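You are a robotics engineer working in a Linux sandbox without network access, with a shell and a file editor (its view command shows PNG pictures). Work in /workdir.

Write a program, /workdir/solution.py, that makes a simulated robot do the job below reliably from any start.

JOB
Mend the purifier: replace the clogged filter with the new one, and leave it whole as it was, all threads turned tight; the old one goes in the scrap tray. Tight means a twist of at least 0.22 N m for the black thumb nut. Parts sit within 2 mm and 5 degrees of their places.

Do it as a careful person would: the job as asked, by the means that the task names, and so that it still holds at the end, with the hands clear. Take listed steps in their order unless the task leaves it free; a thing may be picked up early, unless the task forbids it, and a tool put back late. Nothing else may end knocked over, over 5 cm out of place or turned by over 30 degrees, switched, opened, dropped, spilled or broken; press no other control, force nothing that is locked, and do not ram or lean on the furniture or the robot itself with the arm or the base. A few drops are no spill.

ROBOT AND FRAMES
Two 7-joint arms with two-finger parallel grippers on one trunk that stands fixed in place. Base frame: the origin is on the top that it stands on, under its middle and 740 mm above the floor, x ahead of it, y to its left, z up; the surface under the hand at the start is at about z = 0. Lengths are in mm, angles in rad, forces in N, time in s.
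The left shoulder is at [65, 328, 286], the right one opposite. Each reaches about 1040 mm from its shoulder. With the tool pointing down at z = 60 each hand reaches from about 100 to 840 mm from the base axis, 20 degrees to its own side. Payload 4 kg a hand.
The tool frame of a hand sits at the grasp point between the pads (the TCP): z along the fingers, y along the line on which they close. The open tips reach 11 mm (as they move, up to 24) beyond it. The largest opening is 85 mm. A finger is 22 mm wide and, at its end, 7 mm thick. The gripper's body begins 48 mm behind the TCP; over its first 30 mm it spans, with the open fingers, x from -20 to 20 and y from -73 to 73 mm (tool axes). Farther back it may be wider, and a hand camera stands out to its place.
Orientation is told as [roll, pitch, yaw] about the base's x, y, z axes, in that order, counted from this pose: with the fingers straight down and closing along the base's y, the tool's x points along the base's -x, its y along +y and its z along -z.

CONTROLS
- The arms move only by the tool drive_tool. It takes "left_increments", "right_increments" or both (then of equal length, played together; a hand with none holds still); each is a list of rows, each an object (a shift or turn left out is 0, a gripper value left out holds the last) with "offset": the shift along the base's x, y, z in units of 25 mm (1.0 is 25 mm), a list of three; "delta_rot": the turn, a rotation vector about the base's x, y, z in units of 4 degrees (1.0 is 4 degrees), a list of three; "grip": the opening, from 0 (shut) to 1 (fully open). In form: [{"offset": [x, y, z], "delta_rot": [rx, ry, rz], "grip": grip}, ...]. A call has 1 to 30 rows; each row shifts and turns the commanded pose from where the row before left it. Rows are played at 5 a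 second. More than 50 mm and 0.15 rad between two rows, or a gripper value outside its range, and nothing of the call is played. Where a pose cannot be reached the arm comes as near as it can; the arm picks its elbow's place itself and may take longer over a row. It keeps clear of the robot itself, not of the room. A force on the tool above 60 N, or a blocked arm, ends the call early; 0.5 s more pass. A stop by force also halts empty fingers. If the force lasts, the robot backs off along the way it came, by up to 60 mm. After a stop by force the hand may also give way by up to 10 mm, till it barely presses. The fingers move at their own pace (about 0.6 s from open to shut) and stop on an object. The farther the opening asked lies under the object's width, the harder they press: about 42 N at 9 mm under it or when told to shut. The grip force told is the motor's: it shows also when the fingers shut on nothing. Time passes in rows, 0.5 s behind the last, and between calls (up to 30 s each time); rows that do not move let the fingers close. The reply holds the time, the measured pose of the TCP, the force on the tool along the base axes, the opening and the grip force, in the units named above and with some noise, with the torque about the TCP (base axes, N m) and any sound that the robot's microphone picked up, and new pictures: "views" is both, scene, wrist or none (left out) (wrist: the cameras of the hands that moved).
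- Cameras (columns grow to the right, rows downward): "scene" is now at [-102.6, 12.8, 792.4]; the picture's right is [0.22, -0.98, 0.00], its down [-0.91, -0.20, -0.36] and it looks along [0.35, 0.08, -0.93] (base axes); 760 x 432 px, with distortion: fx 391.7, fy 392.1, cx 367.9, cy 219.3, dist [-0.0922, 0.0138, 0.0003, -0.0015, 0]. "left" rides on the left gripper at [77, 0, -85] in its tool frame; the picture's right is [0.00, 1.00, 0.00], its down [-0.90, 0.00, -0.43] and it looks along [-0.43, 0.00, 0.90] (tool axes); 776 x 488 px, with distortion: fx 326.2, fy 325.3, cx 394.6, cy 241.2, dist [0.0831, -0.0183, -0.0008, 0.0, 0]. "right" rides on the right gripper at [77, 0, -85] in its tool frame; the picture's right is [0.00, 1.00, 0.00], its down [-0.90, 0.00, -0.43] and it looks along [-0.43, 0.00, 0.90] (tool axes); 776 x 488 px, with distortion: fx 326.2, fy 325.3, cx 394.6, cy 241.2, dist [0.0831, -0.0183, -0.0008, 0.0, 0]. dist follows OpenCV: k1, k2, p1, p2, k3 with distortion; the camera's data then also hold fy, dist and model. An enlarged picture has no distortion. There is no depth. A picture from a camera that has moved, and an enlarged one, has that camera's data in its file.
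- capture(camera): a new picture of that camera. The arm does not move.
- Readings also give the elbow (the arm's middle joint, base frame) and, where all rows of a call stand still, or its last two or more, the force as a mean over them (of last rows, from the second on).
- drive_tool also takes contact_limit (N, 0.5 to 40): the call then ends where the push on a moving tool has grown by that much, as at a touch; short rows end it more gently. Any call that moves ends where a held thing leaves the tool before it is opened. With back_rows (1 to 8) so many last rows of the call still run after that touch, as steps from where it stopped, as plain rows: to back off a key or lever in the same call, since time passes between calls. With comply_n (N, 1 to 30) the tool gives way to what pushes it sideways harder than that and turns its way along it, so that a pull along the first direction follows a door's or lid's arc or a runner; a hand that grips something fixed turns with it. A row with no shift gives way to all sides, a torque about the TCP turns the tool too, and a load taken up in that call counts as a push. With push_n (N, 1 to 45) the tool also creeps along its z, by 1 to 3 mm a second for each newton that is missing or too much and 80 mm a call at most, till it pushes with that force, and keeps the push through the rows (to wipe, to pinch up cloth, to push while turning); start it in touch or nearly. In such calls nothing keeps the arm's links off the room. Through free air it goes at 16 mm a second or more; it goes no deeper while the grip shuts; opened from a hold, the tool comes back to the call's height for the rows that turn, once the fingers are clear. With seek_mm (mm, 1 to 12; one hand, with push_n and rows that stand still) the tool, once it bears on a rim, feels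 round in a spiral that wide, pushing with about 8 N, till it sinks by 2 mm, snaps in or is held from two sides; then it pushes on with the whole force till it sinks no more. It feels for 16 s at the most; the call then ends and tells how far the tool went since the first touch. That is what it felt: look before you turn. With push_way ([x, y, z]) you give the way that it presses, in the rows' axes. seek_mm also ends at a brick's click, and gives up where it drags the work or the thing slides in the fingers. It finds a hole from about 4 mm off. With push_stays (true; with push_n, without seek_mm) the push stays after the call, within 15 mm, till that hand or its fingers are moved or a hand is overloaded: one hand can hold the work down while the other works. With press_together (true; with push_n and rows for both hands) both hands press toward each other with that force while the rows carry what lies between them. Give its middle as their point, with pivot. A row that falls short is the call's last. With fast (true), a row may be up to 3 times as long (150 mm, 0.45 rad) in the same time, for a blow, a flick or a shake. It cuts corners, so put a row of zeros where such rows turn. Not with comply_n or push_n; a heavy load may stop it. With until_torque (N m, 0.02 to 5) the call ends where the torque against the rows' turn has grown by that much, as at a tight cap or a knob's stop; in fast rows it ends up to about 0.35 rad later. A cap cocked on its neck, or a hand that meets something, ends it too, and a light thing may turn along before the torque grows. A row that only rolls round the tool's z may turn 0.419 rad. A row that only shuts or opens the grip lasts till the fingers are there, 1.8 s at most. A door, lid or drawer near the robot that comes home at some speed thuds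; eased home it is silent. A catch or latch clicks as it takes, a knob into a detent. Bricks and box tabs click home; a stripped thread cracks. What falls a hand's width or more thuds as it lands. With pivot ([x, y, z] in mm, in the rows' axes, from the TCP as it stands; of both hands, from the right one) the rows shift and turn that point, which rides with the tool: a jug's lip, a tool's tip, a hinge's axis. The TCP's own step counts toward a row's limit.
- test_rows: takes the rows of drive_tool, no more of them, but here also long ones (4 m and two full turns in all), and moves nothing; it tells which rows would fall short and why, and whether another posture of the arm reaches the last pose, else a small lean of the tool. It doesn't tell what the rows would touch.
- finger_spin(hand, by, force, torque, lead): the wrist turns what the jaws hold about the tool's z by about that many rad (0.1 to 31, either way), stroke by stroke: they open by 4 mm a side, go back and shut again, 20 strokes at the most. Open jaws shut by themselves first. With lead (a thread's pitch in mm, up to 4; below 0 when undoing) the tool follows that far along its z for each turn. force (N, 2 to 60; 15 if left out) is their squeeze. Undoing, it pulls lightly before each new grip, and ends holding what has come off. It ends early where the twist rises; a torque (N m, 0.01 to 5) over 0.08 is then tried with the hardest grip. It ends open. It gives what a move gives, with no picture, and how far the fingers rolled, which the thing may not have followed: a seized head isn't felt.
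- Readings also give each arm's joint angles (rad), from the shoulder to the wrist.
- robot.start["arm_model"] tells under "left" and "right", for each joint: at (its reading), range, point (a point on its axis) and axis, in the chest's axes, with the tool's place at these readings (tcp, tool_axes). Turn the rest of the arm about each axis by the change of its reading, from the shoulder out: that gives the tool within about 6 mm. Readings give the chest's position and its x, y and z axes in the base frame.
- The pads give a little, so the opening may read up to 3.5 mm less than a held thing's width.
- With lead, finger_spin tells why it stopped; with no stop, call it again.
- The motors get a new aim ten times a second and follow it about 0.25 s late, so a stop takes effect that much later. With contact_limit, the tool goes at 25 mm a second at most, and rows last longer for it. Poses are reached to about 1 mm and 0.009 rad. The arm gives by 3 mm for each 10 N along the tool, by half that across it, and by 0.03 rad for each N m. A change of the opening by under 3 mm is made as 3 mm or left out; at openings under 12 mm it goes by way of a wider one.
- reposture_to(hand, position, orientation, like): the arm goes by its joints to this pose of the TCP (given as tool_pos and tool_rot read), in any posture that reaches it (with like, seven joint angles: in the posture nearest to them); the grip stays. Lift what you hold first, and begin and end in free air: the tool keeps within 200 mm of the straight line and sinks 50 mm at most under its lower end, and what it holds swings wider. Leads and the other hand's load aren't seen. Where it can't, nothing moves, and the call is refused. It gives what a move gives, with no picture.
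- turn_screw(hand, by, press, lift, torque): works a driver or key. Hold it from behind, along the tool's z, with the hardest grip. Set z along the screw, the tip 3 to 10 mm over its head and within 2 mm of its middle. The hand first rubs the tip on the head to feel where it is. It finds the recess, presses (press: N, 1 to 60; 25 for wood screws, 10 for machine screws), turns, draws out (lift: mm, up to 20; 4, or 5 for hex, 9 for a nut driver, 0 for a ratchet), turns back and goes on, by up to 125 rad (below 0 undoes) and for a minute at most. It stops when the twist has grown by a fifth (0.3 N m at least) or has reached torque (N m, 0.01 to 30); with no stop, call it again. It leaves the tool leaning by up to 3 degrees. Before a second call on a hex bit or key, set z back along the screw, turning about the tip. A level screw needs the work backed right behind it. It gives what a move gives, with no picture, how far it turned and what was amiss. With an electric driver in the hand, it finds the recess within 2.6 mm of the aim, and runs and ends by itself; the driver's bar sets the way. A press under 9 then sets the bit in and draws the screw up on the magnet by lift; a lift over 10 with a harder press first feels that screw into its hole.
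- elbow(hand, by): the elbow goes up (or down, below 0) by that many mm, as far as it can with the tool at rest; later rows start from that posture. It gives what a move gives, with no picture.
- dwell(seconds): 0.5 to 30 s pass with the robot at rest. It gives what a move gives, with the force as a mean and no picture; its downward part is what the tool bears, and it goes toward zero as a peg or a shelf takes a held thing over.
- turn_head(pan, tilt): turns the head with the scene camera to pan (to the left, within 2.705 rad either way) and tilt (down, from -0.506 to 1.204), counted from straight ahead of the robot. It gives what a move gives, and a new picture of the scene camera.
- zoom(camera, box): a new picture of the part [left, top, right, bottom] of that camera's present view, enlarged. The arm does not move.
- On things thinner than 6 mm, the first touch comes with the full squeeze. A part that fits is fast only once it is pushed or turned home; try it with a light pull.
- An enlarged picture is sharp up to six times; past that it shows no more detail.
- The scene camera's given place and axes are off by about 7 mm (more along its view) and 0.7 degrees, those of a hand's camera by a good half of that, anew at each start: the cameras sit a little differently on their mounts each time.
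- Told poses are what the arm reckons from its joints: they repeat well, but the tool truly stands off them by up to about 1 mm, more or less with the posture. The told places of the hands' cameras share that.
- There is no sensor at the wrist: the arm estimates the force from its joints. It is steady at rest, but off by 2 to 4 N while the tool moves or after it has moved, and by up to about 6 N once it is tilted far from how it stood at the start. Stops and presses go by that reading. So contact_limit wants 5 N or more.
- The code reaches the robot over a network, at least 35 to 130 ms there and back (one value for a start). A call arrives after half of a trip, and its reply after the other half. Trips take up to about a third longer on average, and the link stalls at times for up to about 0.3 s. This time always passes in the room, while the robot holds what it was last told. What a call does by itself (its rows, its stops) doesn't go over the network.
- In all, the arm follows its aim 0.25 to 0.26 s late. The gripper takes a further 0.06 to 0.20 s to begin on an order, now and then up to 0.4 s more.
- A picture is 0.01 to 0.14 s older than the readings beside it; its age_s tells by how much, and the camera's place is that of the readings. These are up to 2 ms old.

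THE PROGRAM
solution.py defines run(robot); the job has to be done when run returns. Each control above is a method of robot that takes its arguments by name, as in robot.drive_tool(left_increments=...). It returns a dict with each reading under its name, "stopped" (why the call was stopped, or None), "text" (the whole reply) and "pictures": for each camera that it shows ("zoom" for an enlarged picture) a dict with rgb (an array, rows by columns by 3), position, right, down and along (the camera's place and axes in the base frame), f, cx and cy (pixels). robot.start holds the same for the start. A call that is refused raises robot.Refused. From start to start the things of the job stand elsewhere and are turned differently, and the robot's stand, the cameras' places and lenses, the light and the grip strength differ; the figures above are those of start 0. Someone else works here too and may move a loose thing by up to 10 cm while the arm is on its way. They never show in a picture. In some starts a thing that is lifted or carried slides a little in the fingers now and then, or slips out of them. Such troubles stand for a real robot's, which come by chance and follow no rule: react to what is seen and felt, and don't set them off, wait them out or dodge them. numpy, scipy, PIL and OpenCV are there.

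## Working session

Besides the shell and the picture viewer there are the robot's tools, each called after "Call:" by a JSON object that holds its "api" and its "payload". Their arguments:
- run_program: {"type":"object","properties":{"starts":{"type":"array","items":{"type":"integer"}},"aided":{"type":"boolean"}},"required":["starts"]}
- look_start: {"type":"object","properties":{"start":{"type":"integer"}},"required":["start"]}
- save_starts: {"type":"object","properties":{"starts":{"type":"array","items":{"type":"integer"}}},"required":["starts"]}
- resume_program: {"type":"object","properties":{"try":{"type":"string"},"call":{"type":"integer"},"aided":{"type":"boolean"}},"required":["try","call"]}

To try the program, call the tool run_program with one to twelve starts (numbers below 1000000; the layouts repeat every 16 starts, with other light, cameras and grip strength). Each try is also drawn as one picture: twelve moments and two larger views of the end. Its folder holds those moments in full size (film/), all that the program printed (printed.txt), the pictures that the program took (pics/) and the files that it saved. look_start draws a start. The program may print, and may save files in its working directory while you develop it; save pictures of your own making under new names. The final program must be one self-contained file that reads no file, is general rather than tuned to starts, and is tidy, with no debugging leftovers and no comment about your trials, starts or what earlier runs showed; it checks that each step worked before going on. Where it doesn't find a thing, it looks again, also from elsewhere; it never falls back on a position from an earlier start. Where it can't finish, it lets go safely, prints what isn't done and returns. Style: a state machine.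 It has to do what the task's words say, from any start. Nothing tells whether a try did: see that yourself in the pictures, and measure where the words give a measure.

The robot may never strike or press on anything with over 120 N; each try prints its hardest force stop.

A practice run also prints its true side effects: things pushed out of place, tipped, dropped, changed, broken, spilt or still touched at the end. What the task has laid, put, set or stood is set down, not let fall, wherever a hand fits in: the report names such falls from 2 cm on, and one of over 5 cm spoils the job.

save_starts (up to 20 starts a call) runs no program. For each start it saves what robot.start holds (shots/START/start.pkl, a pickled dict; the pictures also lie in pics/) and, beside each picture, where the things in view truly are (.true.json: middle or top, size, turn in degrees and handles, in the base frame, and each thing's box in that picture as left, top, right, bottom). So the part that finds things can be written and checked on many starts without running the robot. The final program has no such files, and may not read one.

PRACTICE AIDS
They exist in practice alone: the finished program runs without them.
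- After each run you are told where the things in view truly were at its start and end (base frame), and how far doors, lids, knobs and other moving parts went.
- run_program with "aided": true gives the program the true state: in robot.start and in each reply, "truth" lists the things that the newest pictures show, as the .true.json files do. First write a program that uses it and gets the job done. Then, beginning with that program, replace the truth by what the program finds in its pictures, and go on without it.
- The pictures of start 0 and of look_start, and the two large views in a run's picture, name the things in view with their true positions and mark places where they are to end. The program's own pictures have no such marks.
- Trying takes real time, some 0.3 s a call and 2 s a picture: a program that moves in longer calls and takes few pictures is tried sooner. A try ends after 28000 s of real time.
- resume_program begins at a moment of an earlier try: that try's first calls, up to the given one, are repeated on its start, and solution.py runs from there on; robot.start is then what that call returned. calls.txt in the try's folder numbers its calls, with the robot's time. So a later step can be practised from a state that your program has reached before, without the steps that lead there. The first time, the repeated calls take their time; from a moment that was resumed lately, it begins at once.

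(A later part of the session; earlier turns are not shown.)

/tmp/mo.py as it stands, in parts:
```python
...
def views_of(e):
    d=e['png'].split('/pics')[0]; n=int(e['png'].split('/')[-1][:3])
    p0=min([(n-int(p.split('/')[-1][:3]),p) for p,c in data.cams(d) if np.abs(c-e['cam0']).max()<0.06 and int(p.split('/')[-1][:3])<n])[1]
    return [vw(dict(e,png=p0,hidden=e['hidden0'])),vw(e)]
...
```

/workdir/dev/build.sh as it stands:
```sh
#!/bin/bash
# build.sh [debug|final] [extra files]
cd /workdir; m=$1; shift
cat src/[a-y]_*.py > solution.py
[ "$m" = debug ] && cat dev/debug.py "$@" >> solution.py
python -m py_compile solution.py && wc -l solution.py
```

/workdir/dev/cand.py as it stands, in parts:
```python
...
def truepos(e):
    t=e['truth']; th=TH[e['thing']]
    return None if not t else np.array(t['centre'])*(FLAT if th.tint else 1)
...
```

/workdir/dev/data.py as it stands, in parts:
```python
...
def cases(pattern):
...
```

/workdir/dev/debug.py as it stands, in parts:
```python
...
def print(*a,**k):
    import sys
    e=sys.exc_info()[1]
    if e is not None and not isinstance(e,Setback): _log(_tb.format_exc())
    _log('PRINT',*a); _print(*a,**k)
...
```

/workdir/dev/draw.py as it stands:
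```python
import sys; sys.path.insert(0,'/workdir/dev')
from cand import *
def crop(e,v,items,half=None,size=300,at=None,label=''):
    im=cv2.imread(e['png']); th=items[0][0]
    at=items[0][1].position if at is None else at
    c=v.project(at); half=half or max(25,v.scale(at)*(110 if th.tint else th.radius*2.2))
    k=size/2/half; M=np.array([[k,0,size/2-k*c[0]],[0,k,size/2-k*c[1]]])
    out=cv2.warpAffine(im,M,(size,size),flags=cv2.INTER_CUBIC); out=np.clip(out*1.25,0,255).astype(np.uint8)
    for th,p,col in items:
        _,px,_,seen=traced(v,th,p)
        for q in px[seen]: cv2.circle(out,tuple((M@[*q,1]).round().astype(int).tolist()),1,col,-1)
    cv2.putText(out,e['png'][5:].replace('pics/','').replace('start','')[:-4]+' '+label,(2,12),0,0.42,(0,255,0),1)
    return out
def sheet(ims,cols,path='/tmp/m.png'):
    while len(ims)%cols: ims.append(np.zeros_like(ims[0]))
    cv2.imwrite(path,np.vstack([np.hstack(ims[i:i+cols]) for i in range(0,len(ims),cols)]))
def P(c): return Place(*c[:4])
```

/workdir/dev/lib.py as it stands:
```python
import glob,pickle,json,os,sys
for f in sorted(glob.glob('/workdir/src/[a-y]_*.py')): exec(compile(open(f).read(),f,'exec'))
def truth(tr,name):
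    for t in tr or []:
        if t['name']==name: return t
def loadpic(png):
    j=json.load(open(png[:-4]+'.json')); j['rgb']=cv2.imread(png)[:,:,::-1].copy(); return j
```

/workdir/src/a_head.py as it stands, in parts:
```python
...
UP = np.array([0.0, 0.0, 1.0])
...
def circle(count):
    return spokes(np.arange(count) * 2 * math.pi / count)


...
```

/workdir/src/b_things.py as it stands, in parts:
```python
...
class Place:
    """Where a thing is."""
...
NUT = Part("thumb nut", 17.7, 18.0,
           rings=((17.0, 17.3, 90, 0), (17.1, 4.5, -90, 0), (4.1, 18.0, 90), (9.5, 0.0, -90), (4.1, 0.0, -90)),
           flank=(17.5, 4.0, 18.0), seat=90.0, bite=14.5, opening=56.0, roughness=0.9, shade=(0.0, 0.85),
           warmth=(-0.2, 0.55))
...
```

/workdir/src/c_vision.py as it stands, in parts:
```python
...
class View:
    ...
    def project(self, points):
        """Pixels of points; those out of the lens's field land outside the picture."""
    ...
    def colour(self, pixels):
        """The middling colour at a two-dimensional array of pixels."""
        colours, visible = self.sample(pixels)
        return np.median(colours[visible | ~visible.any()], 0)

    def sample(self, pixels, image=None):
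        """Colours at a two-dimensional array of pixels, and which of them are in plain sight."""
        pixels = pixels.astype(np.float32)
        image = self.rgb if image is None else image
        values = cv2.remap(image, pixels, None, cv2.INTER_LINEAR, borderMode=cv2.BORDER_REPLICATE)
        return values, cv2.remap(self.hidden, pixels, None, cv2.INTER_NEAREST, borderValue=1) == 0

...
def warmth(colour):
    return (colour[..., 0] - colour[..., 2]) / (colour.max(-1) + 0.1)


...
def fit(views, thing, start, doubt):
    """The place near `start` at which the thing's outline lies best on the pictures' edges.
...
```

```bash
cd /workdir; cat src/f_bench.py src/g_worker.py
```

```text
# ---------------------------------------------------------------- keeping track of things

class Missing(Setback):
    """A thing is not where it was thought to be."""

    def __init__(self, thing):
        super().__init__(f"the {thing.name} is not in sight")
        self.thing = thing


class Bench:
    """What is known of where the job's things are."""

    def __init__(self):
        self.places = {}                        # a part that is lost or in the fingers has none
        self.stack = [OLD_FILTER, GUARD, NUT]   # what sits on the rod, from below

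    def off_rod(self, points):
        return length((points - self.places[HOUSING].position) * FLAT)

    def note(self, thing, place):
        """Enter a thing's place; what sits on the rod goes along with the housing."""
        if thing is HOUSING:
            for part in self.stack:
                if part in self.places:
                    self.places[part].position += place.position - self.places[HOUSING].position
                else:
                    self.places[part] = part.resting(place.position, part.seat)
        elif thing in PARTS:
            self.forget(thing)
            tilt = wrapped(place.tilt)
            place = replace(place, yaw=place.yaw + math.pi * (tilt < 0), tilt=abs(tilt))
            if place.upright and not place.askew and self.off_rod(place.position) < 9:
                self.stack.append(thing)
        self.places[thing] = place

    def forget(self, part):
        self.places.pop(part, None)
        if part in self.stack:
            self.stack.remove(part)

    def floor(self, part, points):
        """The height at which the part would rest over each point."""
        heights = np.zeros(points.shape[:-1])
        if part in self.places and self.places[part].askew:
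            return heights + part.underside(self.places[part])
        for slab in (TRAY, HOUSING):
            if slab in self.places:
                heights = np.where(slab.distance(self.places[slab], points) < 0, slab.floor, heights)
        return np.where(part is NUT and self.off_rod(points) < 9, (NUT.seat + THREAD_TOP) / 2, heights)

    def lies_in(self, part, slab):
        return slab.distance(self.places[slab], self.places[part].position) < 0

    def taken(self, thing, point):
        """Whether another part is known to be where a thing's middle would be."""
        return any(part.distance(self.places[part], point) < 0 for part in PARTS
                   if part is not thing and part in self.places
                   and not (part in self.stack and (thing is NUT or thing.radius > part.radius)))

    def sightings(self, view, thing, centre, reach, attitudes=None):
        """The places near the centre at which a view shows a thing, leaving out those of other parts."""
        if thing.tint:
            return find(view, thing, centre, reach)
        places = find(view, thing, centre, reach, attitudes or thing.attitudes, partial(self.floor, thing))
        return [place for place in places if not self.taken(thing, place.position)]

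    def make_out(self, views, thing, centre):
        """A thing's place near the centre, however it lies, if views from several sides agree on it."""
        if thing.tint:
            places = [find(view, thing, centre, 40.0) for view in views]
            return places[0][0] if all(places) else None
        for attitudes in (thing.attitudes, thing.propped_attitudes):
            places = [place for place in triangulate(views, thing, centre, attitudes, partial(self.floor, thing))
                      if not self.taken(thing, place.position)]
            if places:
                seen = max(places, key=lambda place: place.support)
                floor = self.floor(thing, seen.position)
                rests = abs(seen.skew) * thing.radius < 4.5 and abs(thing.underside(seen) + 1 - floor) < 7
                return thing.resting(seen.position, floor, seen.yaw, seen.tilt - seen.skew) if rests else seen
        return None

    def observe(self, view, thing):
        """Find a thing in a view near where it was thought to be; gives how far off it is."""
        before = self.places[thing]
        for reach in (16.0, 130.0):
            places = self.sightings(view, thing, before.position, reach, [(before.yaw, before.tilt)])
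            if places and (reach > 16 or length(places[0].position - before.position) < reach):
                break
        if not places:
            raise Missing(thing)
        way = length((places[0].position - before.position) * FLAT)
        if way > 4 or places[0].support > 0.75 or thing is not HOUSING:
            self.note(thing, places[0])
        return way

    def nut_height(self, view):
        """How high the nut's underside is on the rod; None if the view does not show it there."""
        starts = [NUT.resting(self.places[HOUSING].position, height) for height in (90, 94, 98, 102)]
        seen = max((fit([view], NUT, start, [0.3, 0.3, 4.0, 1e-3, 1e-3]) for start in starts),
                   key=lambda place: place.support)
        return NUT.underside(seen) if seen.support > LEAST_SUPPORT else None


# ---------------------------------------------------------------- handling things

class Worker:
    """Finds, takes and puts the parts, with one arm at a time."""

    LEANS = (0.0, 0.18, -0.18, 0.35, -0.35, 0.5, 0.65, 0.8)
    TIPPING_LEANS = (-0.72, -0.55, -0.33)   # from which a quarter turn keeps the hand off the table

    def __init__(self, robot):
        self.robot = robot
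        self.arms = [Arm(robot, side) for side in ("left", "right")]    # the main one first
        self.bench = Bench()
        self.places = self.bench.places
        self.room = None
        self.scene_offset = np.zeros(3)     # what the scene camera's told place is off by
        self.guard_yaw = None               # the hand's yaw on taking the guard off, so that it goes back as it was
        self.shifted = set()                # pairs of an arm and a part that it has moved to get at it

    # looking

    def scene(self, pan=0.0, tilt=1.204):
        view = View(self.robot.turn_head(pan=pan, tilt=tilt)["pictures"]["scene"])
        view.origin = view.origin + self.scene_offset
        return view

    def map_room(self):
        """With both arms out of the way, find the things in the scene and map the table round them."""
        for arm in self.arms:
            arm.park()
        first = self.scene()
        others = (self.scene(pan, tilt) for pan, tilt in ((0.5, 1.15), (-0.5, 1.15), (0.0, 0.95)))
        for view in itertools.chain([first], others):
            for thing in (HOUSING, TRAY, NEW_FILTER):
                if thing not in self.places and (thing is HOUSING or HOUSING in self.places):
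                    for place in self.bench.sightings(view, thing, Room.CENTRE, 380, [(0.0, 0.0)])[:1]:
                        self.bench.note(thing, place)
            if all(thing in self.places for thing in (HOUSING, TRAY, NEW_FILTER)):
                break
        if HOUSING not in self.places:
            raise Setback(f"the {HOUSING.name} is not in sight")
        self.room = Room(first, self.places, [arm.shoulder for arm in self.arms])
        self.arms.sort(key=lambda arm: arm.shoulder[1] * self.places[HOUSING].position[1])

    def measure(self):
        """Learn how the hand's camera sits, and just where the purifier is, by views from several sides."""
        arm, views, places = self.arm, [], []
        for roll, height in ((-1.7, 240.0), (-1.7, 170.0), (0.0, 200.0), (1.7, 170.0), (1.7, 240.0)):
            middle = self.places[HOUSING].position
            arm.approach(self.room, Station(middle + height * UP, roll=roll), self.grasps(self.LEANS[:6]))
            views.append(arm.look())
            found = find(views[-1], HOUSING, middle, 130)
            if not found:
                raise Missing(HOUSING)
            place = fit(views[-1:], HOUSING, found[0], [8.0, 8.0, 8.0, 0.3, 1e-3])
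            if places:
                place.yaw = places[0].yaw + wrapped(place.yaw - places[0].yaw, math.pi / 2)
            places.append(place)
            if length(found[0].position - middle) > 30:
                self.bench.note(HOUSING, found[0])
        mount, place, worst = calibrate(views, places)
        if worst > 1.0:
            raise Setback("the views of the purifier disagree")
        offset = place.position - self.places[HOUSING].position
        if all(each.mount is None for each in self.arms) and length(offset) < 30:
            self.scene_offset = offset
            self.room.shift(offset)
            for other in self.places.values():
                other.position = other.position + offset
        arm.mount = mount
        self.bench.note(HOUSING, place)

    def observe(self, thing):
        """Look at a thing from where the hand is; gives how far it is from where it was thought to be."""
        return self.bench.observe(self.arm.look(), thing)

    def leads(self, thing):
        """Points at which a thing may be: first those near the hand, then from ever wider looks."""
        def nearest_first(points):
            return sorted(points, key=lambda point: length(point - start))

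        def sighted(view, centre, reach):
            return [place.position for place in self.bench.sightings(view, thing, centre, reach)
                    if self.room.at(self.room.clutter_distance, place.position[None]) > 0][:3]

        arm, start = self.arm, self.arm.aim[:3] * FLAT
        yield from sighted(arm.look(), start, 120.0)
        if self.bench.off_rod(start) < 80:
            yield self.places[HOUSING].position
        self.stow()
        if thing.tint:
            yield from sighted(self.scene(), Room.CENTRE, 440.0)
        else:
            yield from nearest_first(self.room.news(self.scene(), thing))
        for point in nearest_first(self.room.lookouts()):
            with contextlib.suppress(NoWay):
                arm.approach(self.room, Station(point + 230 * UP), self.grasps(self.LEANS[:4]))
                yield from sighted(arm.look(), point, 120.0)

    def look_for(self, thing):
        """Search for a thing till close views from two sides bear it out."""
        arm, tried = self.arm, []
        for point in self.leads(thing):
            point, views = point * FLAT, []
            if any(length(point - other) < 20 for other in tried) or (thing in PARTS and self.bench.taken(thing, point)):
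                continue
            tried.append(point)
            with contextlib.suppress(NoWay):
                for roll in (-1.5, 1.5):
                    arm.approach(self.room, Station(point + 180 * UP, roll=roll), self.grasps(self.LEANS))
                    views.append(arm.look())
                place = self.bench.make_out(views, thing, point)
                if place:
                    return self.bench.note(thing, place)
        raise NoWay(f"the {arm.side} hand has not found the {thing.name}")

    def stow(self):
        """Park the working arm, by way of the open air over the purifier."""
        if not self.arm.parked:
            with contextlib.suppress(NoWay):
                self.arm.approach(self.room, Station(self.places[HOUSING].position + 300 * UP, roll=0.0))
            self.arm.park()

    def change_hands(self):
        self.stow()
        self.arm = self.arms[self.arm is self.arms[0]]

    # taking

    @staticmethod
    def grasps(leans, yaws=(None,)):
        """Grasps in which the hand keeps its lean."""
        return [(yaw, lean, lean) for yaw in yaws for lean in leans]

    def tipping_grasps(self, place):
        """Grasps from which a quarter turn of the hand brings a part nearer to upright."""
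        ahead, behind = (place.yaw, place.yaw + math.pi) if place.lying else (None, None)
        return ([(ahead, lean + LYING, lean) for lean in self.TIPPING_LEANS]
                + [(behind, lean, lean + LYING) for lean in self.TIPPING_LEANS])

    def station_at(self, part, place, leaning=False):
        """Where the pads take a part at a place. The corners of leaning pads reach lower."""
        along = max(part.bite, 18.0 if leaning else 0.0) - part.height / 2
        point = place.position + along * place.axis * (1 if place.upright or place.lying else -1)
        on_rod = self.bench.off_rod(point) < 9
        worked_on = (part, HOUSING, *self.bench.stack) if on_rod else (part,)
        yaw = None if part is not GUARD else self.guard_yaw if on_rod else place.yaw
        return Station(point, pad_spot(part), part.opening, worked_on, yaw=yaw)

    def close_in(self, thing, approach):
        """Go above a thing, and again if it has moved or cannot be seen from there; gives what `approach` gave."""
        arm = self.arm
        for _ in range(4):
            chosen = approach()
            try:
                if self.observe(thing) < 12:
                    return chosen
            except Missing:
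                arm.approach(self.room, Station(self.places[thing].position, (40, 0, 220)), self.grasps([arm.aim[4]]))
                self.observe(thing)
                return approach()
        raise Setback(f"the {thing.name} does not stay put")

    def take(self, part, grasps, onward=None):
        """Pick up a part, in a stance from which the hand can go on to the onward station."""
        arm = self.arm
        later = self.close_in(HOUSING if part in self.bench.stack else part, lambda: arm.approach(
            self.room, self.station_at(part, self.places[part]), grasps, onward))
        for close in (False, True):
            place, (yaw, lean) = self.places[part], arm.aim[3:]
            yaw += wrapped(place.yaw - yaw, math.pi) if place.tipped else 0.0
            station = self.station_at(part, place, max(abs(lean), abs(later), place.tilt) > 0.1)
            pose = station.pose(yaw, lean)
            arm.settle(raised(pose, pose[2] + part.top(place) + 22 - station.point[2]))
            if not close and self.observe(part) > 8:
                raise Setback(f"the {part.name} has moved")
        if arm.feel_down(pose[2], 10.0):
            raise Setback(f"something is in the way round the {part.name}")
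        self.lift(part, place, later)

    def lift(self, part, place, later):
        """Shut the fingers on a part and raise it; `later` is the hand's lean for setting it down."""
        arm = self.arm
        arm.grip(0.0)
        if not arm.spans(part):
            raise Setback(f"the {part.name} is not in the fingers")
        pose = arm.pose
        slant = pose[4] - place.tilt * (-1 if place.tipped and math.cos(place.yaw - pose[3]) < 0 else 1)
        middle = (place.position - pose[:3]) @ tool_axes(pose) * [1, 0, 1]
        arm.load = Load(part, middle, slant, round((later - slant) / LYING) * LYING)
        if part is GUARD and self.guard_yaw is None:
            self.guard_yaw = pose[3]
        self.bench.forget(part)
        arm.rise()

    # putting

    def station_for_load(self, point, floor, worked_on=()):
        load = self.arm.load
        middle = load.part.resting(point, floor, tilt=load.tilt).position
        yaw = self.guard_yaw if load.part is GUARD and worked_on else None
        return Station(middle, load.middle, load.part.opening, worked_on, yaw=yaw)

    def load_height(self):
        load = self.arm.load
        return load.part.underside(load.place(self.arm.pose))

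    def lower(self, floor, limit=7.0):
        """Sink till the load rests; gives how far above the floor that is."""
        arm = self.arm
        if not arm.feel_down(arm.aim[2] - (self.load_height() - floor) - 8, limit):
            arm.look()
            if not arm.feel_down(arm.aim[2] - 12, limit):
                raise Setback(f"nothing bears the {arm.load.part.name}")
        return self.load_height() - floor

    def release(self):
        """Let go of the resting load and go up; gives the part."""
        arm, load = self.arm, self.arm.load
        place = load.place(arm.pose)
        floor = self.bench.floor(load.part, place.position)
        self.bench.note(load.part, load.part.resting(place.position, floor, place.yaw, load.tilt))
        arm.load = None
        arm.grip(min(load.part.opening, 2 * load.part.radius + 16))
        arm.rise()
        return load.part

    def set_aside(self):
        """Put the load down on a free spot of the table."""
        arm = self.arm
        for spot in itertools.islice(self.room.parking_spots(arm.load.part, self.arms[0].shoulder), 12):
            try:
                arm.approach(self.room, self.station_for_load(spot, 0.0), self.grasps([arm.load.lean]))
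            except NoWay:
                continue
            arm.look()
            arm.move(self.station_for_load(spot, 30.0).pose(arm.aim[3], arm.load.lean))
            if self.lower(0.0) < 8:
                self.observe(self.release())
                return
            arm.rise()
        raise NoWay(f"no room for the {arm.load.part.name}")

    def empty_hand(self):
        if self.arm.load:
            self.set_aside()

    def shift(self, part):
        """Move a part to a free spot, and set it on the end or side that is lowest."""
        place = self.places[part]
        ways = [(place.yaw, place.skew), (place.yaw + math.pi, -place.skew)] if place.tipped else [(None, 0.0)]
        self.take(part, [(yaw, lean, lean - skew) for yaw, skew in ways for lean in self.LEANS])
        self.set_aside()

    def take_or_shift(self, part, grasps, onward=None):
        """Take a part; where it is awkward to get at, only move it to a handier spot."""
        try:
            self.take(part, grasps, onward)
        except NoWay:
            if (self.arm, part) in self.shifted:
                raise
            self.shift(part)
            self.shifted.add((self.arm, part))

    def fetch(self, part, home):
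        """Get a part into the fingers, upright and in a grasp that serves for putting it on its home."""
        arm = self.arm
        for _ in range(8):
            if arm.load and arm.load.part is part and arm.load.tilt == 0:
                return
            if arm.load:
                self.set_aside()
            elif self.places[part].askew:
                self.shift(part)
            elif not self.places[part].upright:
                self.take_or_shift(part, self.tipping_grasps(self.places[part]))
                self.empty_hand()
            else:
                floor = THREAD_TOP if part is NUT else home.floor
                onward = self.station_at(part, part.resting(self.places[home].position, floor))
                self.take_or_shift(part, self.grasps(self.LEANS), onward)
        raise Setback(f"the {part.name} does not come upright")

    def bring(self, part, home, floor, clear):
        """Carry a part to where its underside hangs at the height `clear` over the middle of its home."""
        arm = self.arm
        self.fetch(part, home)
        worked_on = (HOUSING, *self.bench.stack) if home is HOUSING else ()
        self.close_in(home, lambda: arm.approach(
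            self.room, self.station_for_load(self.places[home].position, floor, worked_on),
            self.grasps([arm.load.lean])))
        arm.settle(self.station_for_load(self.places[home].position, clear).pose(arm.aim[3], arm.load.lean))

    def put_on_rod(self, part):
        """Put a part down over the rod, and see that it is there."""
        arm = self.arm
        floor = THREAD_TOP if part is NUT else part.seat
        self.bring(part, HOUSING, floor, ROD_TOP + 16)
        if self.lower(floor) > 2.5 and self.lower(floor, 11.0) > 2.5:
            arm.drive([arm.aim] * 2, push_n=10.0, push_way=[0, 0, -1], seek_mm=5.0)
            arm.forget_aim()
            arm.look()
            if self.load_height() - floor > 3.0 and self.lower(floor) > 3.0:
                raise Setback(f"the {part.name} does not go down over the rod")
        self.release()
        view = arm.look()
        self.bench.observe(view, HOUSING)
        self.bench.observe(view, part)

    def straddle_nut(self):
        """Bring the open fingers round the nut on the rod, with the hand straight and free to roll."""
        def station():
            seat = NUT.resting(self.places[HOUSING].position, NUT.seat + 2.5)
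            return replace(self.station_at(NUT, seat), roll=0.0)

        arm = self.arm
        self.close_in(HOUSING, lambda: arm.approach(self.room, station()))
        pose = station().pose(arm.aim[3], 0.0)
        arm.settle(raised(pose, pose[2] + 26))
        if arm.feel_down(pose[2], 10.0):
            raise Setback("something is in the way round the nut")
        return pose
```

```bash
cd /workdir; cat src/h_task.py; cat dev/debug.py dev/x_drop.py; cat /tmp/mo.py
```

```text
# ---------------------------------------------------------------- the job

class State(Enum):
    SURVEY = "find the purifier"
    UNDO_NUT = "undo the thumb nut"
    LIFT_GUARD = "take the guard off"
    SCRAP_OLD_FILTER = "put the clogged filter in the scrap tray"
    FIT_NEW_FILTER = "put the new filter on"
    FIT_GUARD = "put the guard back"
    FIT_NUT = "put the thumb nut back"
    RUN_NUT_DOWN = "run the thumb nut down its thread"
    TIGHTEN = "turn the thumb nut tight"
    WITHDRAW = "take the hand clear"
    DONE = "done"
    RECOVER = "recover from a setback"
    SEARCH = "find what is missing"
    CLEAR_AWAY = "move a stray part out of the way"
    GIVE_UP = "let go safely"


class Jammed(Setback):
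    """The nut has to come off and go on again."""


class Mender(Worker):
    """The state machine. Each state is a method of its name, which gives the next state."""

    PATIENCE = 7        # setbacks at any one step
    TWIST = 0.45        # N m aimed at: the 0.22 that the job asks, and more than the reading can be off by
    SLIP_TWIST = 0.32   # N m that will do if the fingers slip round the nut at that, stroke after stroke

    def __init__(self, robot):
        super().__init__(robot)
        self.setback = None
        self.doubted = None     # a slab that is not at its noted place
        self.setbacks = Counter()
        self.scrapped = self.nut_down = self.nut_tight = False

    def run(self):
        state = State.SURVEY
        while state is not State.DONE:
            try:
                state = getattr(self, state.name.lower())()
            except Exception as setback:    # whatever went wrong, the hand is not to be left in the work
                print(f"Setback while trying to {state.value}: {setback}")
                self.setback = setback
                self.setbacks[state] += 1
                state = State.RECOVER if self.setbacks[state] < self.PATIENCE else State.GIVE_UP

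    def due(self):
        """The state that the facts call for."""
        if self.arm.mount is None:
            return State.SURVEY
        if self.missing():
            return State.SEARCH
        if self.strays():
            return State.CLEAR_AWAY
        return self.step_due()

    def step_due(self):
        stack = self.bench.stack
        if stack != ASSEMBLY[:len(stack)]:
            return {NUT: State.UNDO_NUT, GUARD: State.LIFT_GUARD}.get(stack[-1], State.SCRAP_OLD_FILTER)
        if not self.scrapped:
            return State.SCRAP_OLD_FILTER
        if stack == [NEW_FILTER] and not self.filter_centred():
            return State.FIT_NEW_FILTER
        if stack != ASSEMBLY:
            return (State.FIT_NEW_FILTER, State.FIT_GUARD, State.FIT_NUT)[len(stack)]
        return State.WITHDRAW if self.nut_tight else State.TIGHTEN if self.nut_down else State.RUN_NUT_DOWN

    def missing(self):
        held = self.arm.load and self.arm.load.part
        return [thing for thing in (HOUSING, *PARTS, TRAY)
                if thing is self.doubted or (thing not in self.places and thing is not held)]

    def strays(self):
        """Parts that have ended up on the housing or in the tray, where they do not belong."""
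        return [part for part in PARTS if part in self.places and part not in self.bench.stack
                and (self.bench.lies_in(part, HOUSING) or (part is not OLD_FILTER and self.bench.lies_in(part, TRAY)))]

    def filter_centred(self):
        return self.bench.off_rod(self.places[NEW_FILTER].position) < 1.4

    # the steps of the job

    def survey(self):
        if self.room is None:
            self.map_room()
        self.measure()
        return self.due()

    def undo_nut(self):
        self.nut_down = self.nut_tight = False
        pose = self.straddle_nut()
        self.twist_nut(0.5)
        if "come off" not in self.spin_nut(pose, -1, force=25.0):
            raise Setback("the nut does not come off")
        drawn_up = self.arm.pose[2] - pose[2] - 1.0
        self.lift(NUT, NUT.resting(self.arm.pose[:3], THREAD_TOP + drawn_up), 0.0)
        self.set_aside()
        return self.due()

    def lift_guard(self):
        self.empty_hand()
        self.shift(GUARD)
        return self.due()

    def scrap_old_filter(self):
        try:
            self.bring(OLD_FILTER, TRAY, TRAY.floor, TRAY.rim + 20)
            if self.lower(TRAY.floor) > 8:
                raise Setback("something is in the way in the tray")
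            self.observe(self.release())
        except NoWay:
            if OLD_FILTER not in self.places or not self.bench.lies_in(OLD_FILTER, TRAY):
                raise
        self.scrapped = self.bench.lies_in(OLD_FILTER, TRAY)
        if not self.scrapped:
            raise Setback("the clogged filter is not in the tray")
        return self.due()

    def fit_new_filter(self):
        self.put_on_rod(NEW_FILTER)
        if not self.filter_centred():
            raise Setback("the new filter sits off the middle")
        return self.due()

    def fit_guard(self):
        self.put_on_rod(GUARD)
        return self.due()

    def fit_nut(self):
        self.put_on_rod(NUT)
        return self.due()

    def run_nut_down(self):
        self.spin_nut(self.straddle_nut(), 1, force=12.0, torque=0.08)
        rolled = self.arm.reading["fingers rolled"]
        if not self.nut_is_down():
            raise Setback("the nut has stopped short") if rolled > 1.0 else Jammed("the nut binds")
        self.nut_down = True
        return self.due()

    def tighten(self):
        self.straddle_nut()
        twists = []
        while max(twists, default=0.0) < self.TWIST and sum(twist > self.SLIP_TWIST for twist in twists) < 3:
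            if len(twists) >= 2 + 4 * any(twist > self.SLIP_TWIST for twist in twists):
                self.nut_down = False
                raise Setback("the nut still turns easily")
            twists.append(self.twist_nut(-0.7))
        if not self.nut_is_down():
            raise Jammed("the nut is tight before it is down")
        print(f"The thumb nut took a twist of about {max(twists):.2f} N m.")
        self.nut_tight = True
        return self.due()

    def withdraw(self):
        self.arm.rise(260.0)
        print("The purifier is mended.")
        return State.DONE

    # the nut on its thread

    def spin_nut(self, pose, way, **options):
        """Spin the nut down (1) or up (-1), centred at the pose, till something stops that; gives what did."""
        arm = self.arm
        for _ in range(12):
            arm.settle(np.append(pose[:3], [arm.aim[3], 0.0]))
            stopped = arm.call("finger_spin", hand=arm.side, by=12.5 * way, lead=THREAD_PITCH * way, **options)
            arm.forget_aim()
            if stopped:
                return stopped
        raise Jammed("the nut spins without end")

    def twist_nut(self, angle):
        """Turn the nut step by step till it is tight, at most by the angle; gives the highest twist.

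        The hand presses down meanwhile, so that the purifier does not turn along.
        """
        arm = self.arm
        start, readings, twist = arm.aim.copy(), [0.0, 0.0], 0.0
        arm.grip(0.0)
        if not arm.spans(NUT):
            raise Missing(NUT)
        for turn in np.linspace(0, angle, round(abs(angle) / 0.05) + 1):
            if arm.drive([start + [0, 0, 0, turn, 0]] * 2, push_n=8.0):
                raise Setback("the hand was stopped at the nut")
            readings.append(arm.twist)
            twist = max(twist, np.mean(readings[-3:]))
            if twist >= self.TWIST:
                break
        arm.drive([raised(arm.aim, start[2] + 5)], NUT.opening)
        arm.forget_aim()
        arm.settle(start)
        return twist

    def nut_is_down(self):
        """Go up and see whether the nut is down on the guard."""
        self.arm.rise()
        view = self.arm.look()
        self.bench.observe(view, HOUSING)
        height = self.bench.nut_height(view)
        if height is None:
            raise Missing(NUT)
        return height < NUT.seat + 3.5

    # mishaps

    def recover(self):
        arm, setback = self.arm, self.setback
        if isinstance(setback, Missing):
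            if setback.thing in PARTS:
                self.bench.forget(setback.thing)
            else:
                self.doubted = setback.thing
        self.setback = None
        self.get_clear()
        if isinstance(setback, NoWay):
            self.empty_hand()
            self.change_hands()
        return State.UNDO_NUT if isinstance(setback, Jammed) else self.due()

    def get_clear(self):
        arm = self.arm
        arm.forget_aim()
        if not arm.load and arm.aim[2] < Arm.TRAVEL - 15:
            arm.grip(arm.gap + 12)
        arm.get_up()

    def search(self):
        self.empty_hand()
        self.look_for(self.missing()[0])
        self.doubted = None
        return self.due()

    def clear_away(self):
        self.empty_hand()
        self.shift(self.strays()[0])
        return self.due()

    def give_up(self):
        steps = list(State)
        undone = steps[steps.index(self.step_due()):steps.index(State.WITHDRAW)]
        print("Not done:", "; ".join(step.value for step in undone) or State.WITHDRAW.value)
        for way_out in (self.get_clear, self.empty_hand, self.set_down_here, self.get_clear):
                way_out()
        return State.DONE

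    def set_down_here(self):
        """Set the load, if there is one, on whatever is under it."""
        if self.arm.load:
            self.lower(0.0)
            self.release()


def run(robot):
    Mender(robot).run()


# ======================= development wrapper (not part of the final program)
import pickle as _pk, time as _time, traceback as _tb
_LOG=open('log.txt','w'); _DATA=[]; _Q=[]; _M=[None]
_NAMES={HOUSING:'blue purifier housing',TRAY:'scrap tray',NUT:'black thumb nut',GUARD:'steel filter guard',OLD_FILTER:'clogged filter',NEW_FILTER:'new filter'}
_SH={'blue purifier housing':'H','black thumb nut':'N','steel filter guard':'G','clogged filter':'O','new filter':'F','scrap tray':'T'}
def _log(*a): _print(*a,file=_LOG,flush=True)
_print=print
def print(*a,**k):
    import sys
    e=sys.exc_info()[1]
    if e is not None and not isinstance(e,Setback): _log(_tb.format_exc())
    _log('PRINT',*a); _print(*a,**k)
def _n(v): return '['+' '.join(f'{x:g}' for x in np.round(v,2))+']'
class _Spy:
    def __init__(s,r): s._r=r; s.start=r.start; s.Refused=r.Refused; s.n=0; s.truth={}; s.side='right'
    def __getattr__(s,name):
        def f(**k):
            try: rep=getattr(s._r,name)(**k)
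            except s.Refused as e: _log('REFUSED',name,e); raise
            s.n+=1
            a={x:(f'{len(v)}r' if x.endswith('increments') else v) for x,v in k.items() if x not in('hand','like','orientation','position')}
            s.side=side=k.get('hand') or ('left' if 'left_increments' in k else 'right' if 'right_increments' in k else s.side)
            if name=='test_rows': _log(s.n,'  test',rep['text'][:130].replace('\n',' ') if 'fall short' in rep['text'] else 'ok')
            elif name in('capture','zoom','turn_head'):
                s.truth={t['name']:t for t in rep.get('truth') or []}
                _log(s.n,name[:4],' '.join(f"{_SH[n]}{_n(t['centre'][:2])}z{t['foot_top_z'][0]:.0f}y{t['yaw']:.0f}"+(f"TILT{t['tilt']}" if t['tilt'] else '') for n,t in s.truth.items() if n in _SH))
            else:
                g=lambda x:rep[side+'_'+x]
                _Q.append((s.n,name,side,g('joint angles'),g('elbow'),g('tool_pos'),g('tool_rot'),rep['stopped']))
                _log(s.n,f"t{rep['time_s']:.0f}",name[:6],side[0],' '.join(f'{x}={v}' for x,v in a.items()).replace(side+'_increments=',''),_n(g('tool_pos')),_n(g('tool_rot')),'F',_n(g('contact_force')),'Mz',g('moment')[2],'gap',g('finger_gap'),'q7',round(g('joint angles')[6],1),'E',_n(np.round(g('elbow'))),rep.get('fingers rolled',''),('STOP '+rep['stopped'][:150]) if rep['stopped'] else '',('SOUND '+rep['text'][rep['text'].index('sound'):][:60]) if 'sound' in rep['text'] else '')
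            return rep
        return f
_find=find
def find(view,thing,centre,reach,*a,**k):
    t0=_time.time(); P=_find(view,thing,centre,reach,*a,**k); t=_M[0].robot.truth.get(_NAMES[thing]); p=P[0] if P else None
    err=None if (p is None or t is None) else _n(np.round(p.position-np.array(t['centre'])*(FLAT if thing.tint else 1),1))
    _log('   FIND',thing.name,f'r{reach:.0f}','none' if p is None else f'{_n(np.round(p.position,1))} yaw {math.degrees(p.yaw):.0f} tilt {math.degrees(p.tilt):.0f} sup {p.support:.2f} n{len(P)}','err',err,f'{_time.time()-t0:.1f}s')
    _DATA.append(dict(n=_M[0].robot.n,thing=thing.name,centre=np.array(centre),reach=reach,truth=t,all=_M[0].robot.truth,mount=_M[0].arm.mount,hidden=np.packbits(view.hidden),cam=view.told_origin))
    return P
_cal=calibrate
def calibrate(v,p):
    r=_cal(v,p); _log('   CAL',np.round(r[0][:3],1),np.round(np.degrees(r[0][3:]),2),np.round(r[1].position,1),round(r[2],2)); return r
_cl=Arm.check_load
def _check_load(s,view):
    a=(s.load.middle.copy(),s.load.slant); _cl(s,view); t=_M[0].robot.truth.get(_NAMES[s.load.part])
    _log('   LOAD',s.load.part.name,'CHANGED '+_n(s.load.middle-a[0])+f' {s.load.slant-a[1]:.2f}' if (s.load.middle!=a[0]).any() else '','err',t and _n(np.round(s.load.place(s.pose).position-t['centre'],1)),t and t['tilt'])
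Arm.check_load=_check_load
def _traced(cls,name):
    f=getattr(cls,name)
    def g(s,*a,**k):
        r=f(s,*a,**k); _log('   RES',name,r if r is None else round(float(r),2)); return r
    setattr(cls,name,g)
_traced(Bench,'nut_height'); _traced(Worker,'lower'); _traced(Bench,'observe')
def _wrap(name):
    f=getattr(Mender,name)
    def g(s): _log('=====',name,[p.name for p in s.bench.stack]); return f(s)
    setattr(Mender,name,g)
for _s in State:
    if _s is not State.DONE: _wrap(_s.name.lower())
def _setup(m): pass
def run(robot):
    m=_M[0]=Mender(_Spy(robot))
    try: _setup(m); m.run()
    except Exception: _log(_tb.format_exc()); _print(_tb.format_exc()[-700:])
    _pk.dump(_DATA,open('finds.pkl','wb')); _pk.dump(_Q,open('joints.pkl','wb'))
    if m.room is not None: _pk.dump(dict(grid=m.room.grid[0,0],bare=m.room.bare_depth.astype('f2'),clutter=m.room.clutter_distance[...,0].astype('f2')),open('room.pkl','wb'))
_mo=Bench.make_out
def _make_out(s,views,thing,centre):
    t0=_time.time(); p=_mo(s,views,thing,centre); t=_M[0].robot.truth.get(_NAMES[thing])
    _log('   MAKEOUT',thing.name,_n(np.round(centre)),'none' if p is None else f'{_n(np.round(p.position,1))} yaw {math.degrees(p.yaw):.0f} tilt {math.degrees(p.tilt):.0f} sup {p.support:.2f}','truth',t and (t['centre'],t['tilt']),f'{_time.time()-t0:.1f}s')
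    _DATA.append(dict(n=_M[0].robot.n,thing=thing.name,centre=np.array(centre),reach=-1,truth=t,all=_M[0].robot.truth,mount=_M[0].arm.mount,hidden=np.packbits(views[1].hidden),cam=views[1].told_origin,hidden0=np.packbits(views[0].hidden),cam0=views[0].told_origin))
    return p
Bench.make_out=_make_out
_nw=Room.news
def _news(s,v,p):
    r=_nw(s,v,p); _log('   NEWS',[_n(np.round(x[:2])) for x in r]); return r
Room.news=_news

# ---- practice only: let the load fall at random moments, to exercise the recovery
import random as _rnd
_DROPS=Counter(); _P=[0.3]; _STATE=[None]
_call0=Arm.call
def _call1(s,control,**k):
    rows=k.get(s.side+'_increments')
    if rows and s.load and len(rows)>3 and len(k)==1 and not _DROPS[_M[0].step_due(),s.load.part.name] and _rnd.random()<_P[0]:
        i=_rnd.randrange(len(rows)-1); rows[i]['grip']=min(1,(2*s.load.part.radius+25)/85); _DROPS[_M[0].step_due(),s.load.part.name]+=1
        _log('DROP',s.load.part.name,'row',i,'of',len(rows),'from',_n(np.round(s.aim)))
    return _call0(s,control,**k)
Arm.call=_call1
def _setup(m): _rnd.seed(int(m.robot.start['pictures']['scene']['rgb'].sum())+_SEED)
_SEED=0
import sys; sys.path.insert(0,'/workdir/dev')
from rerun import *
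from multiprocessing import Pool
import lib
def views_of(e):
    d=e['png'].split('/pics')[0]; n=int(e['png'].split('/')[-1][:3])
    p0=min([(n-int(p.split('/')[-1][:3]),p) for p,c in data.cams(d) if np.abs(c-e['cam0']).max()<0.06 and int(p.split('/')[-1][:3])<n])[1]
    return [vw(dict(e,png=p0,hidden=e['hidden0'])),vw(e)]
def bench_of(e):
    b=Bench(); A=e['all']
    for p in PARTS: b.stack=[]
    for s in (HOUSING,TRAY):
        t=A.get(data.NAMES[s.name])
        b.places[s]=Place(np.array(t['centre'])*FLAT,math.radians(t['yaw'])) if t else Place(np.array([900.,900,0]))
    return b
def w(e):
    th=TH[e['thing']]; V=views_of(e); b=bench_of(e); t=truepos(e); out=[]
    for at in (th.attitudes,th.propped_attitudes):
        R=[(round(float(p.support),2),round(float(length(p.position-t)),1),round(math.degrees(abs(wrapped(p.tilt))))) for p in triangulate(V,th,e['centre'],at,partial(b.floor,th))]
        out.append(sorted(set(R),reverse=True)[:3])
        if R: break
    return e['png'][5:-4].replace('pics/',''),th.name[:9],round(float(length((t-e['centre'])[:2]))),e['truth']['tilt'],out
if __name__=='__main__':
    C=[e for a in sys.argv[1:] for e in data.cases('runs/'+a) if e['reach']==-1 and e['truth'] and not TH[e['thing']].tint]
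    with Pool(2) as p:
        for r in p.map(w,C,1): print(*r)
```

```bash
cd /workdir; cat dev/rerun.py dev/data.py; cat /tmp/f.py; cat /tmp/s5.py; ls runs | tail -20; ls shots | head -40
```

```text
import sys; sys.path.insert(0,'/workdir/dev')
from draw import *
def entry(run,n,thing=None):
    return [e for e in data.cases(run) if e['n']==n and (thing is None or e['thing'].startswith(thing))][0]
def vw(e):
    v=View(loadpic(e['png']),None if 'scene' in e['png'] else e['mount']); v.hidden=np.unpackbits(e['hidden'])[:v.hidden.size].reshape(v.hidden.shape).copy(); return v
def cols(view,part,place):
    rim = cv2.convexHull(traced(view, part, place)[1].astype(np.float32))[:, 0]; middle = rim.mean(0)
    return view.colour(middle + np.multiply.outer([0.55, 0.7, 0.8], rim - middle)).round(2), view.colour(middle + np.multiply.outer([1.3, 1.6], rim - middle)).round(2)
# builds a list of cases: picture, thing, search centre, truth
import glob,pickle,json,numpy as np
NAMES={'purifier housing':'blue purifier housing','scrap tray':'scrap tray','thumb nut':'black thumb nut','filter guard':'steel filter guard','clogged filter':'clogged filter','new filter':'new filter'}
def cams(d):
    out=[]
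    for j in sorted(glob.glob(d+'/pics/*.json')):
        if j.endswith('.true.json') or 'zoom' in j: continue
        out.append((j[:-5]+'.png',np.array(json.load(open(j))['position'])))
    return out
def cases(pattern):
    C=[]
    for f in sorted(glob.glob(pattern+'/finds.pkl')):
        d=f[:-10]; P=cams(d)
        for e in pickle.load(open(f,'rb')):
            m=[(abs(int(p.split('/')[-1][:3])-e['n']),p) for p,c in P if np.abs(c-e['cam']).max()<0.06]
            if not m: continue
            e['png']=min(m)[1]; C.append(e)
    return C
if __name__=='__main__':
    C=cases('runs/021_*')+cases('runs/023_*')
    from collections import Counter
    print(Counter((e['thing'],'scene' in e['png'],e.get('held',False),e['truth'] is not None) for e in C))
    print({k:v for k,v in C[5].items() if k!='hidden'})
    print(open(glob.glob('shots/0/pics/*scene.true.json')[0]).read()[:900])
import sys; sys.path.insert(0,'/workdir/dev')
from draw import *
from multiprocessing import Pool
def w(e):
    th=TH[e['thing']]; v=view_of(e); sc='scene' in e['png']; v.height_doubt=8 if sc or not e['mount'].any() else 0.4
    t0=time.time(); Q=find(v,th,e['centre'],e['reach'],[(0,0)],lambda p:e['centre'][2]+0*p[...,2]); t=truepos(e)
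    return th.name,sc,e['png'][5:],[(round(float(length((p.position-t)[:2])),1),round(float(p.support),2)) for p in Q],time.time()-t0
if __name__=='__main__':
    C=[e for e in pickle.load(open('/tmp/cands.pkl','rb')) if e['truth'] and (e['thing']!='purifier housing' or 'scene' in e['png'])]
    with Pool(2) as p: R=p.map(w,C)
    from collections import defaultdict
    S=defaultdict(list)
    for n,sc,png,Q,dt in R:
        if not Q or Q[0][0]>(20 if sc else 3): print('BAD',n,png,Q[:3]); continue
        S[n,sc].append([*Q[0],max([q[1] for q in Q if q[0]>25],default=0),dt])
    for k,v in S.items(): print(k,len(v),np.min(v,0).round(2),np.median(v,0).round(2),np.max(v,0).round(2))
import sys; sys.path.insert(0,'/workdir/dev')
from rerun import *
ims=[]
for a in sys.argv[1:]:
    run,n=a.split(':'); e=entry('runs/'+run,int(n)); th=TH[e['thing']]; v=vw(e); t=e['truth']; im=np.clip(cv2.imread(e['png'])*1.4,0,255).astype(np.uint8); im[v.hidden>0]//=2
    tilt=math.radians(t['tilt']); best=None
    for yaw in ([math.radians(t['yaw'])] if th.tint else np.arange(12)*math.pi/6 if abs(math.sin(tilt))>0.1 else [0]):
        p=fit([v],th,Place(truepos(e),yaw,tilt),[8,8,.4,.3,1e-3])
        if best is None or p.support>best.support: best=p
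    p=best; print(a,th.name,p.position.round(1),round(p.yaw,2),round(p.support,2),None if th.tint else (has_colour_of(v,th,p),right_way_round(v,th,p),cols(v,th,p)))
    sl=max(1,th.roughness*v.scale(p.position)); m=match_edges(v,th,p,2.5+2*(sl-1)); miss=edge_misses(v,th,p,m); px=traced(v,th,p)[1]
    for q,f,s,ms in zip(px,m[2],m[3],miss):
        if s: cv2.circle(im,tuple(q.round().astype(int).tolist()),1,(255,0,0) if not f else (0,255,0) if abs(ms)<sl else (0,255,255),-1)
    cv2.putText(im,a,(2,14),0,0.5,(0,255,0),1); ims.append(im[:380,110:660])
sheet(ims,3)
032_start1
032_start2
032_start3
033_start1
034_start1
035_start1
035_start10
035_start3
035_start4
035_start5
035_start8
036_start3
036_start4
036_start6
036_start7
037_start6
038_start11
038_start12
038_start13
038_start9
0
1
10
11
12
13
14
15
16
17
18
19
2
20
21
22
23
24
25
26
27
28
29
3
30
31
4
5
6
7
8
9
```

```bash
cd /workdir; dev/build.sh final; time python /tmp/mo.py '037_*' '038_*'
```

```text
1744 solution.py
037_start6/190_right filter gu 13 32 [[], [(0.82, 1.5, 32), (0.8, 1.5, 32), (0.52, 14.1, 148)]]
038_start11/100_right thumb nut 0 0 [[(0.77, 0.9, 6), (0.75, 0.9, 7), (0.74, 0.9, 6)]]
038_start11/154_right clogged f 1 0 [[(0.54, 1.3, 0), (0.53, 1.4, 0)]]
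038_start11/173_right clogged f 34 0 [[(0.67, 2.0, 1), (0.64, 2.0, 0)]]
038_start11/219_right new filte 1 0 [[(0.72, 0.7, 1), (0.68, 0.7, 1)]]
038_start11/271_right filter gu 1 0 [[(0.79, 2.3, 4), (0.77, 2.4, 4), (0.77, 2.2, 3)]]
038_start12/090_right thumb nut 120 180 [[], []]
038_start12/111_right thumb nut 95 180 [[], []]
038_start12/121_right thumb nut 182 180 [[], []]
038_start12/133_right thumb nut 187 180 [[], []]
038_start12/145_right thumb nut 178 180 [[], []]
038_start12/157_right thumb nut 4 180 [[(0.86, 2.3, 180), (0.86, 2.2, 180)]]
038_start12/189_right filter gu 1 0 [[(0.86, 1.2, 0), (0.81, 1.3, 0), (0.71, 13.7, 172)]]
038_start12/219_right clogged f 0 0 [[(0.87, 2.1, 0), (0.85, 2.0, 0), (0.83, 2.2, 0)]]
038_start12/296_left new filte 1 0 [[(0.82, 1.8, 0), (0.8, 1.8, 0)]]
038_start12/392_left filter gu 1 180 [[(0.79, 5.9, 180), (0.79, 5.6, 180), (0.74, 5.9, 180)]]
038_start12/512_right thumb nut 0 180 [[(0.84, 1.1, 179), (0.84, 1.0, 179)]]
038_start12/562_right thumb nut 1 180 [[], []]
038_start12/584_right thumb nut 1 180 [[], []]
038_start12/626_right thumb nut 5 90 [[(0.6, 2.8, 84), (0.59, 1.7, 90), (0.57, 1.8, 90)]]
038_start13/167_left new filte 1 0 [[(0.96, 1.6, 0), (0.95, 1.6, 1), (0.95, 1.6, 0)]]
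038_start13/201_left new filte 2 0 [[(0.88, 1.4, 0), (0.87, 1.4, 0)]]
038_start13/222_left new filte 1 0 [[(0.93, 1.4, 0), (0.9, 1.5, 0), (0.9, 1.4, 0)]]
038_start13/245_left new filte 1 0 [[(0.81, 1.3, 1)]]
038_start13/270_left new filte 1 0 [[(0.93, 1.4, 0), (0.88, 1.4, 0)]]
038_start13/294_left new filte 2 0 [[(0.9, 1.5, 0), (0.83, 1.5, 1)]]
038_start9/090_right thumb nut 0 0 [[(0.85, 1.2, 4), (0.84, 1.0, 5), (0.83, 1.1, 4)]]
038_start9/147_right clogged f 2 0 [[(0.8, 0.9, 0), (0.78, 0.9, 0)]]
038_start9/232_right filter gu 23 40 [[], [(0.85, 1.0, 40), (0.61, 12.8, 140), (0.59, 12.8, 140)]]
real	1m45.421s
user	3m11.168s
sys	0m0.474s
```

```bash
cd /workdir; cat > /tmp/br.py <<'E'
import sys; sys.path.insert(0,'/workdir/dev'); sys.path.insert(0,'/tmp')
from mo import *
ims=[]
for run,n in (('038_start12',562),('038_start12',584),('038_start12',157),('038_start12',512),('038_start11',100),('038_start9',90)):
    e=[x for x in data.cases('runs/'+run) if x['reach']==-1 and x['n']==n][0]
    V=views_of(e); t=truepos(e); tilt=math.radians(e['truth']['tilt'])
    p=fit(V,NUT,Place(t,0,tilt),[8,8,8,.5,.2])
    for v in V:
        px=v.project(p.position+9*UP+6.8*circle(24)[None]); c=v.colour(px)
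        print(run,n,round(p.support,2),p.position.round(1),c.round(2),round(float(warmth(c)),2), np.round(np.percentile(warmth(v.sample(px)[0]),[25,75,90]),2))
        m=v.project(p.position).astype(int); im=np.clip(v.rgb[max(m[1]-50,0):m[1]+50,max(m[0]-50,0):m[0]+50,::-1]*150,0,255).astype(np.uint8)
        im=cv2.resize(im,(300,300),interpolation=cv2.INTER_CUBIC)
        for q in px[0]: cv2.circle(im,tuple(((q-m+50+.5)*3).astype(int).tolist()),1,(0,255,0),-1)
        ims.append(im)
sheet(ims,4)
E
python /tmp/br.py; grep -n "def sheet" -A8 dev/draw.py
```

```text
14:def sheet(ims,cols,path='/tmp/m.png'):
15-    while len(ims)%cols: ims.append(np.zeros_like(ims[0]))
16-    cv2.imwrite(path,np.vstack([np.hstack(ims[i:i+cols]) for i in range(0,len(ims),cols)]))
17-def P(c): return Place(*c[:4])Traceback (most recent call last):
  File "/tmp/br.py", line 5, in <module>
    e=[x for x in data.cases('runs/'+run) if x['reach']==-1 and x['n']==n][0]
      ~~~~~~~~~~~~~~~~~~~~~~~~~~~~~~~~~~~~~~~~~~~~~~~~~~~~~~~~~~~~~~~~~~~~^^^
IndexError: list index out of range
```

```bash
cd /workdir; sed -i "s/x\['n'\]==n\]/int(x['png'].split('\/')[-1][:3])==n]/" /tmp/br.py; python /tmp/br.py
```

```text
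038_start12 562 0.82 [101.8 169.7   7.7] [2.34 2.34 2.03] 0.13 [0.08 0.2  0.24]
038_start12 562 0.82 [101.8 169.7   7.7] [0.96 0.73 0.32] 0.61 [0.61 0.62 0.62]
038_start12 584 0.85 [101.8 169.6   8.2] [2.5  2.49 2.31] 0.07 [0.06 0.07 0.08]
038_start12 584 0.85 [101.8 169.6   8.2] [0.96 0.73 0.32] 0.61 [0.6  0.62 0.63]
038_start12 157 0.85 [248.1 148.4   7.4] [1.73 1.73 1.23] 0.28 [0.16 0.38 0.42]
038_start12 157 0.85 [248.1 148.4   7.4] [0.85 0.65 0.27] 0.61 [0.6  0.62 0.63]
038_start12 512 0.86 [232.4 128.5   8.1] [2.06 1.98 1.27] 0.36 [0.31 0.4  0.43]
038_start12 512 0.86 [232.4 128.5   8.1] [0.88 0.67 0.28] 0.61 [0.61 0.62 0.62]
038_start11 100 0.77 [183.3 163.6   9.8] [0.71 0.69 0.67] 0.05 [0.04 0.05 0.06]
038_start11 100 0.77 [183.3 163.6   9.8] [0.36 0.35 0.35] 0.03 [0.03 0.04 0.05]
038_start9 90 0.85 [259.9 279.4  10. ] [0.67 0.65 0.63] 0.04 [0.04 0.05 0.05]
038_start9 90 0.85 [259.9 279.4  10. ] [0.36 0.35 0.34] 0.04 [0.03 0.04 0.05]
```

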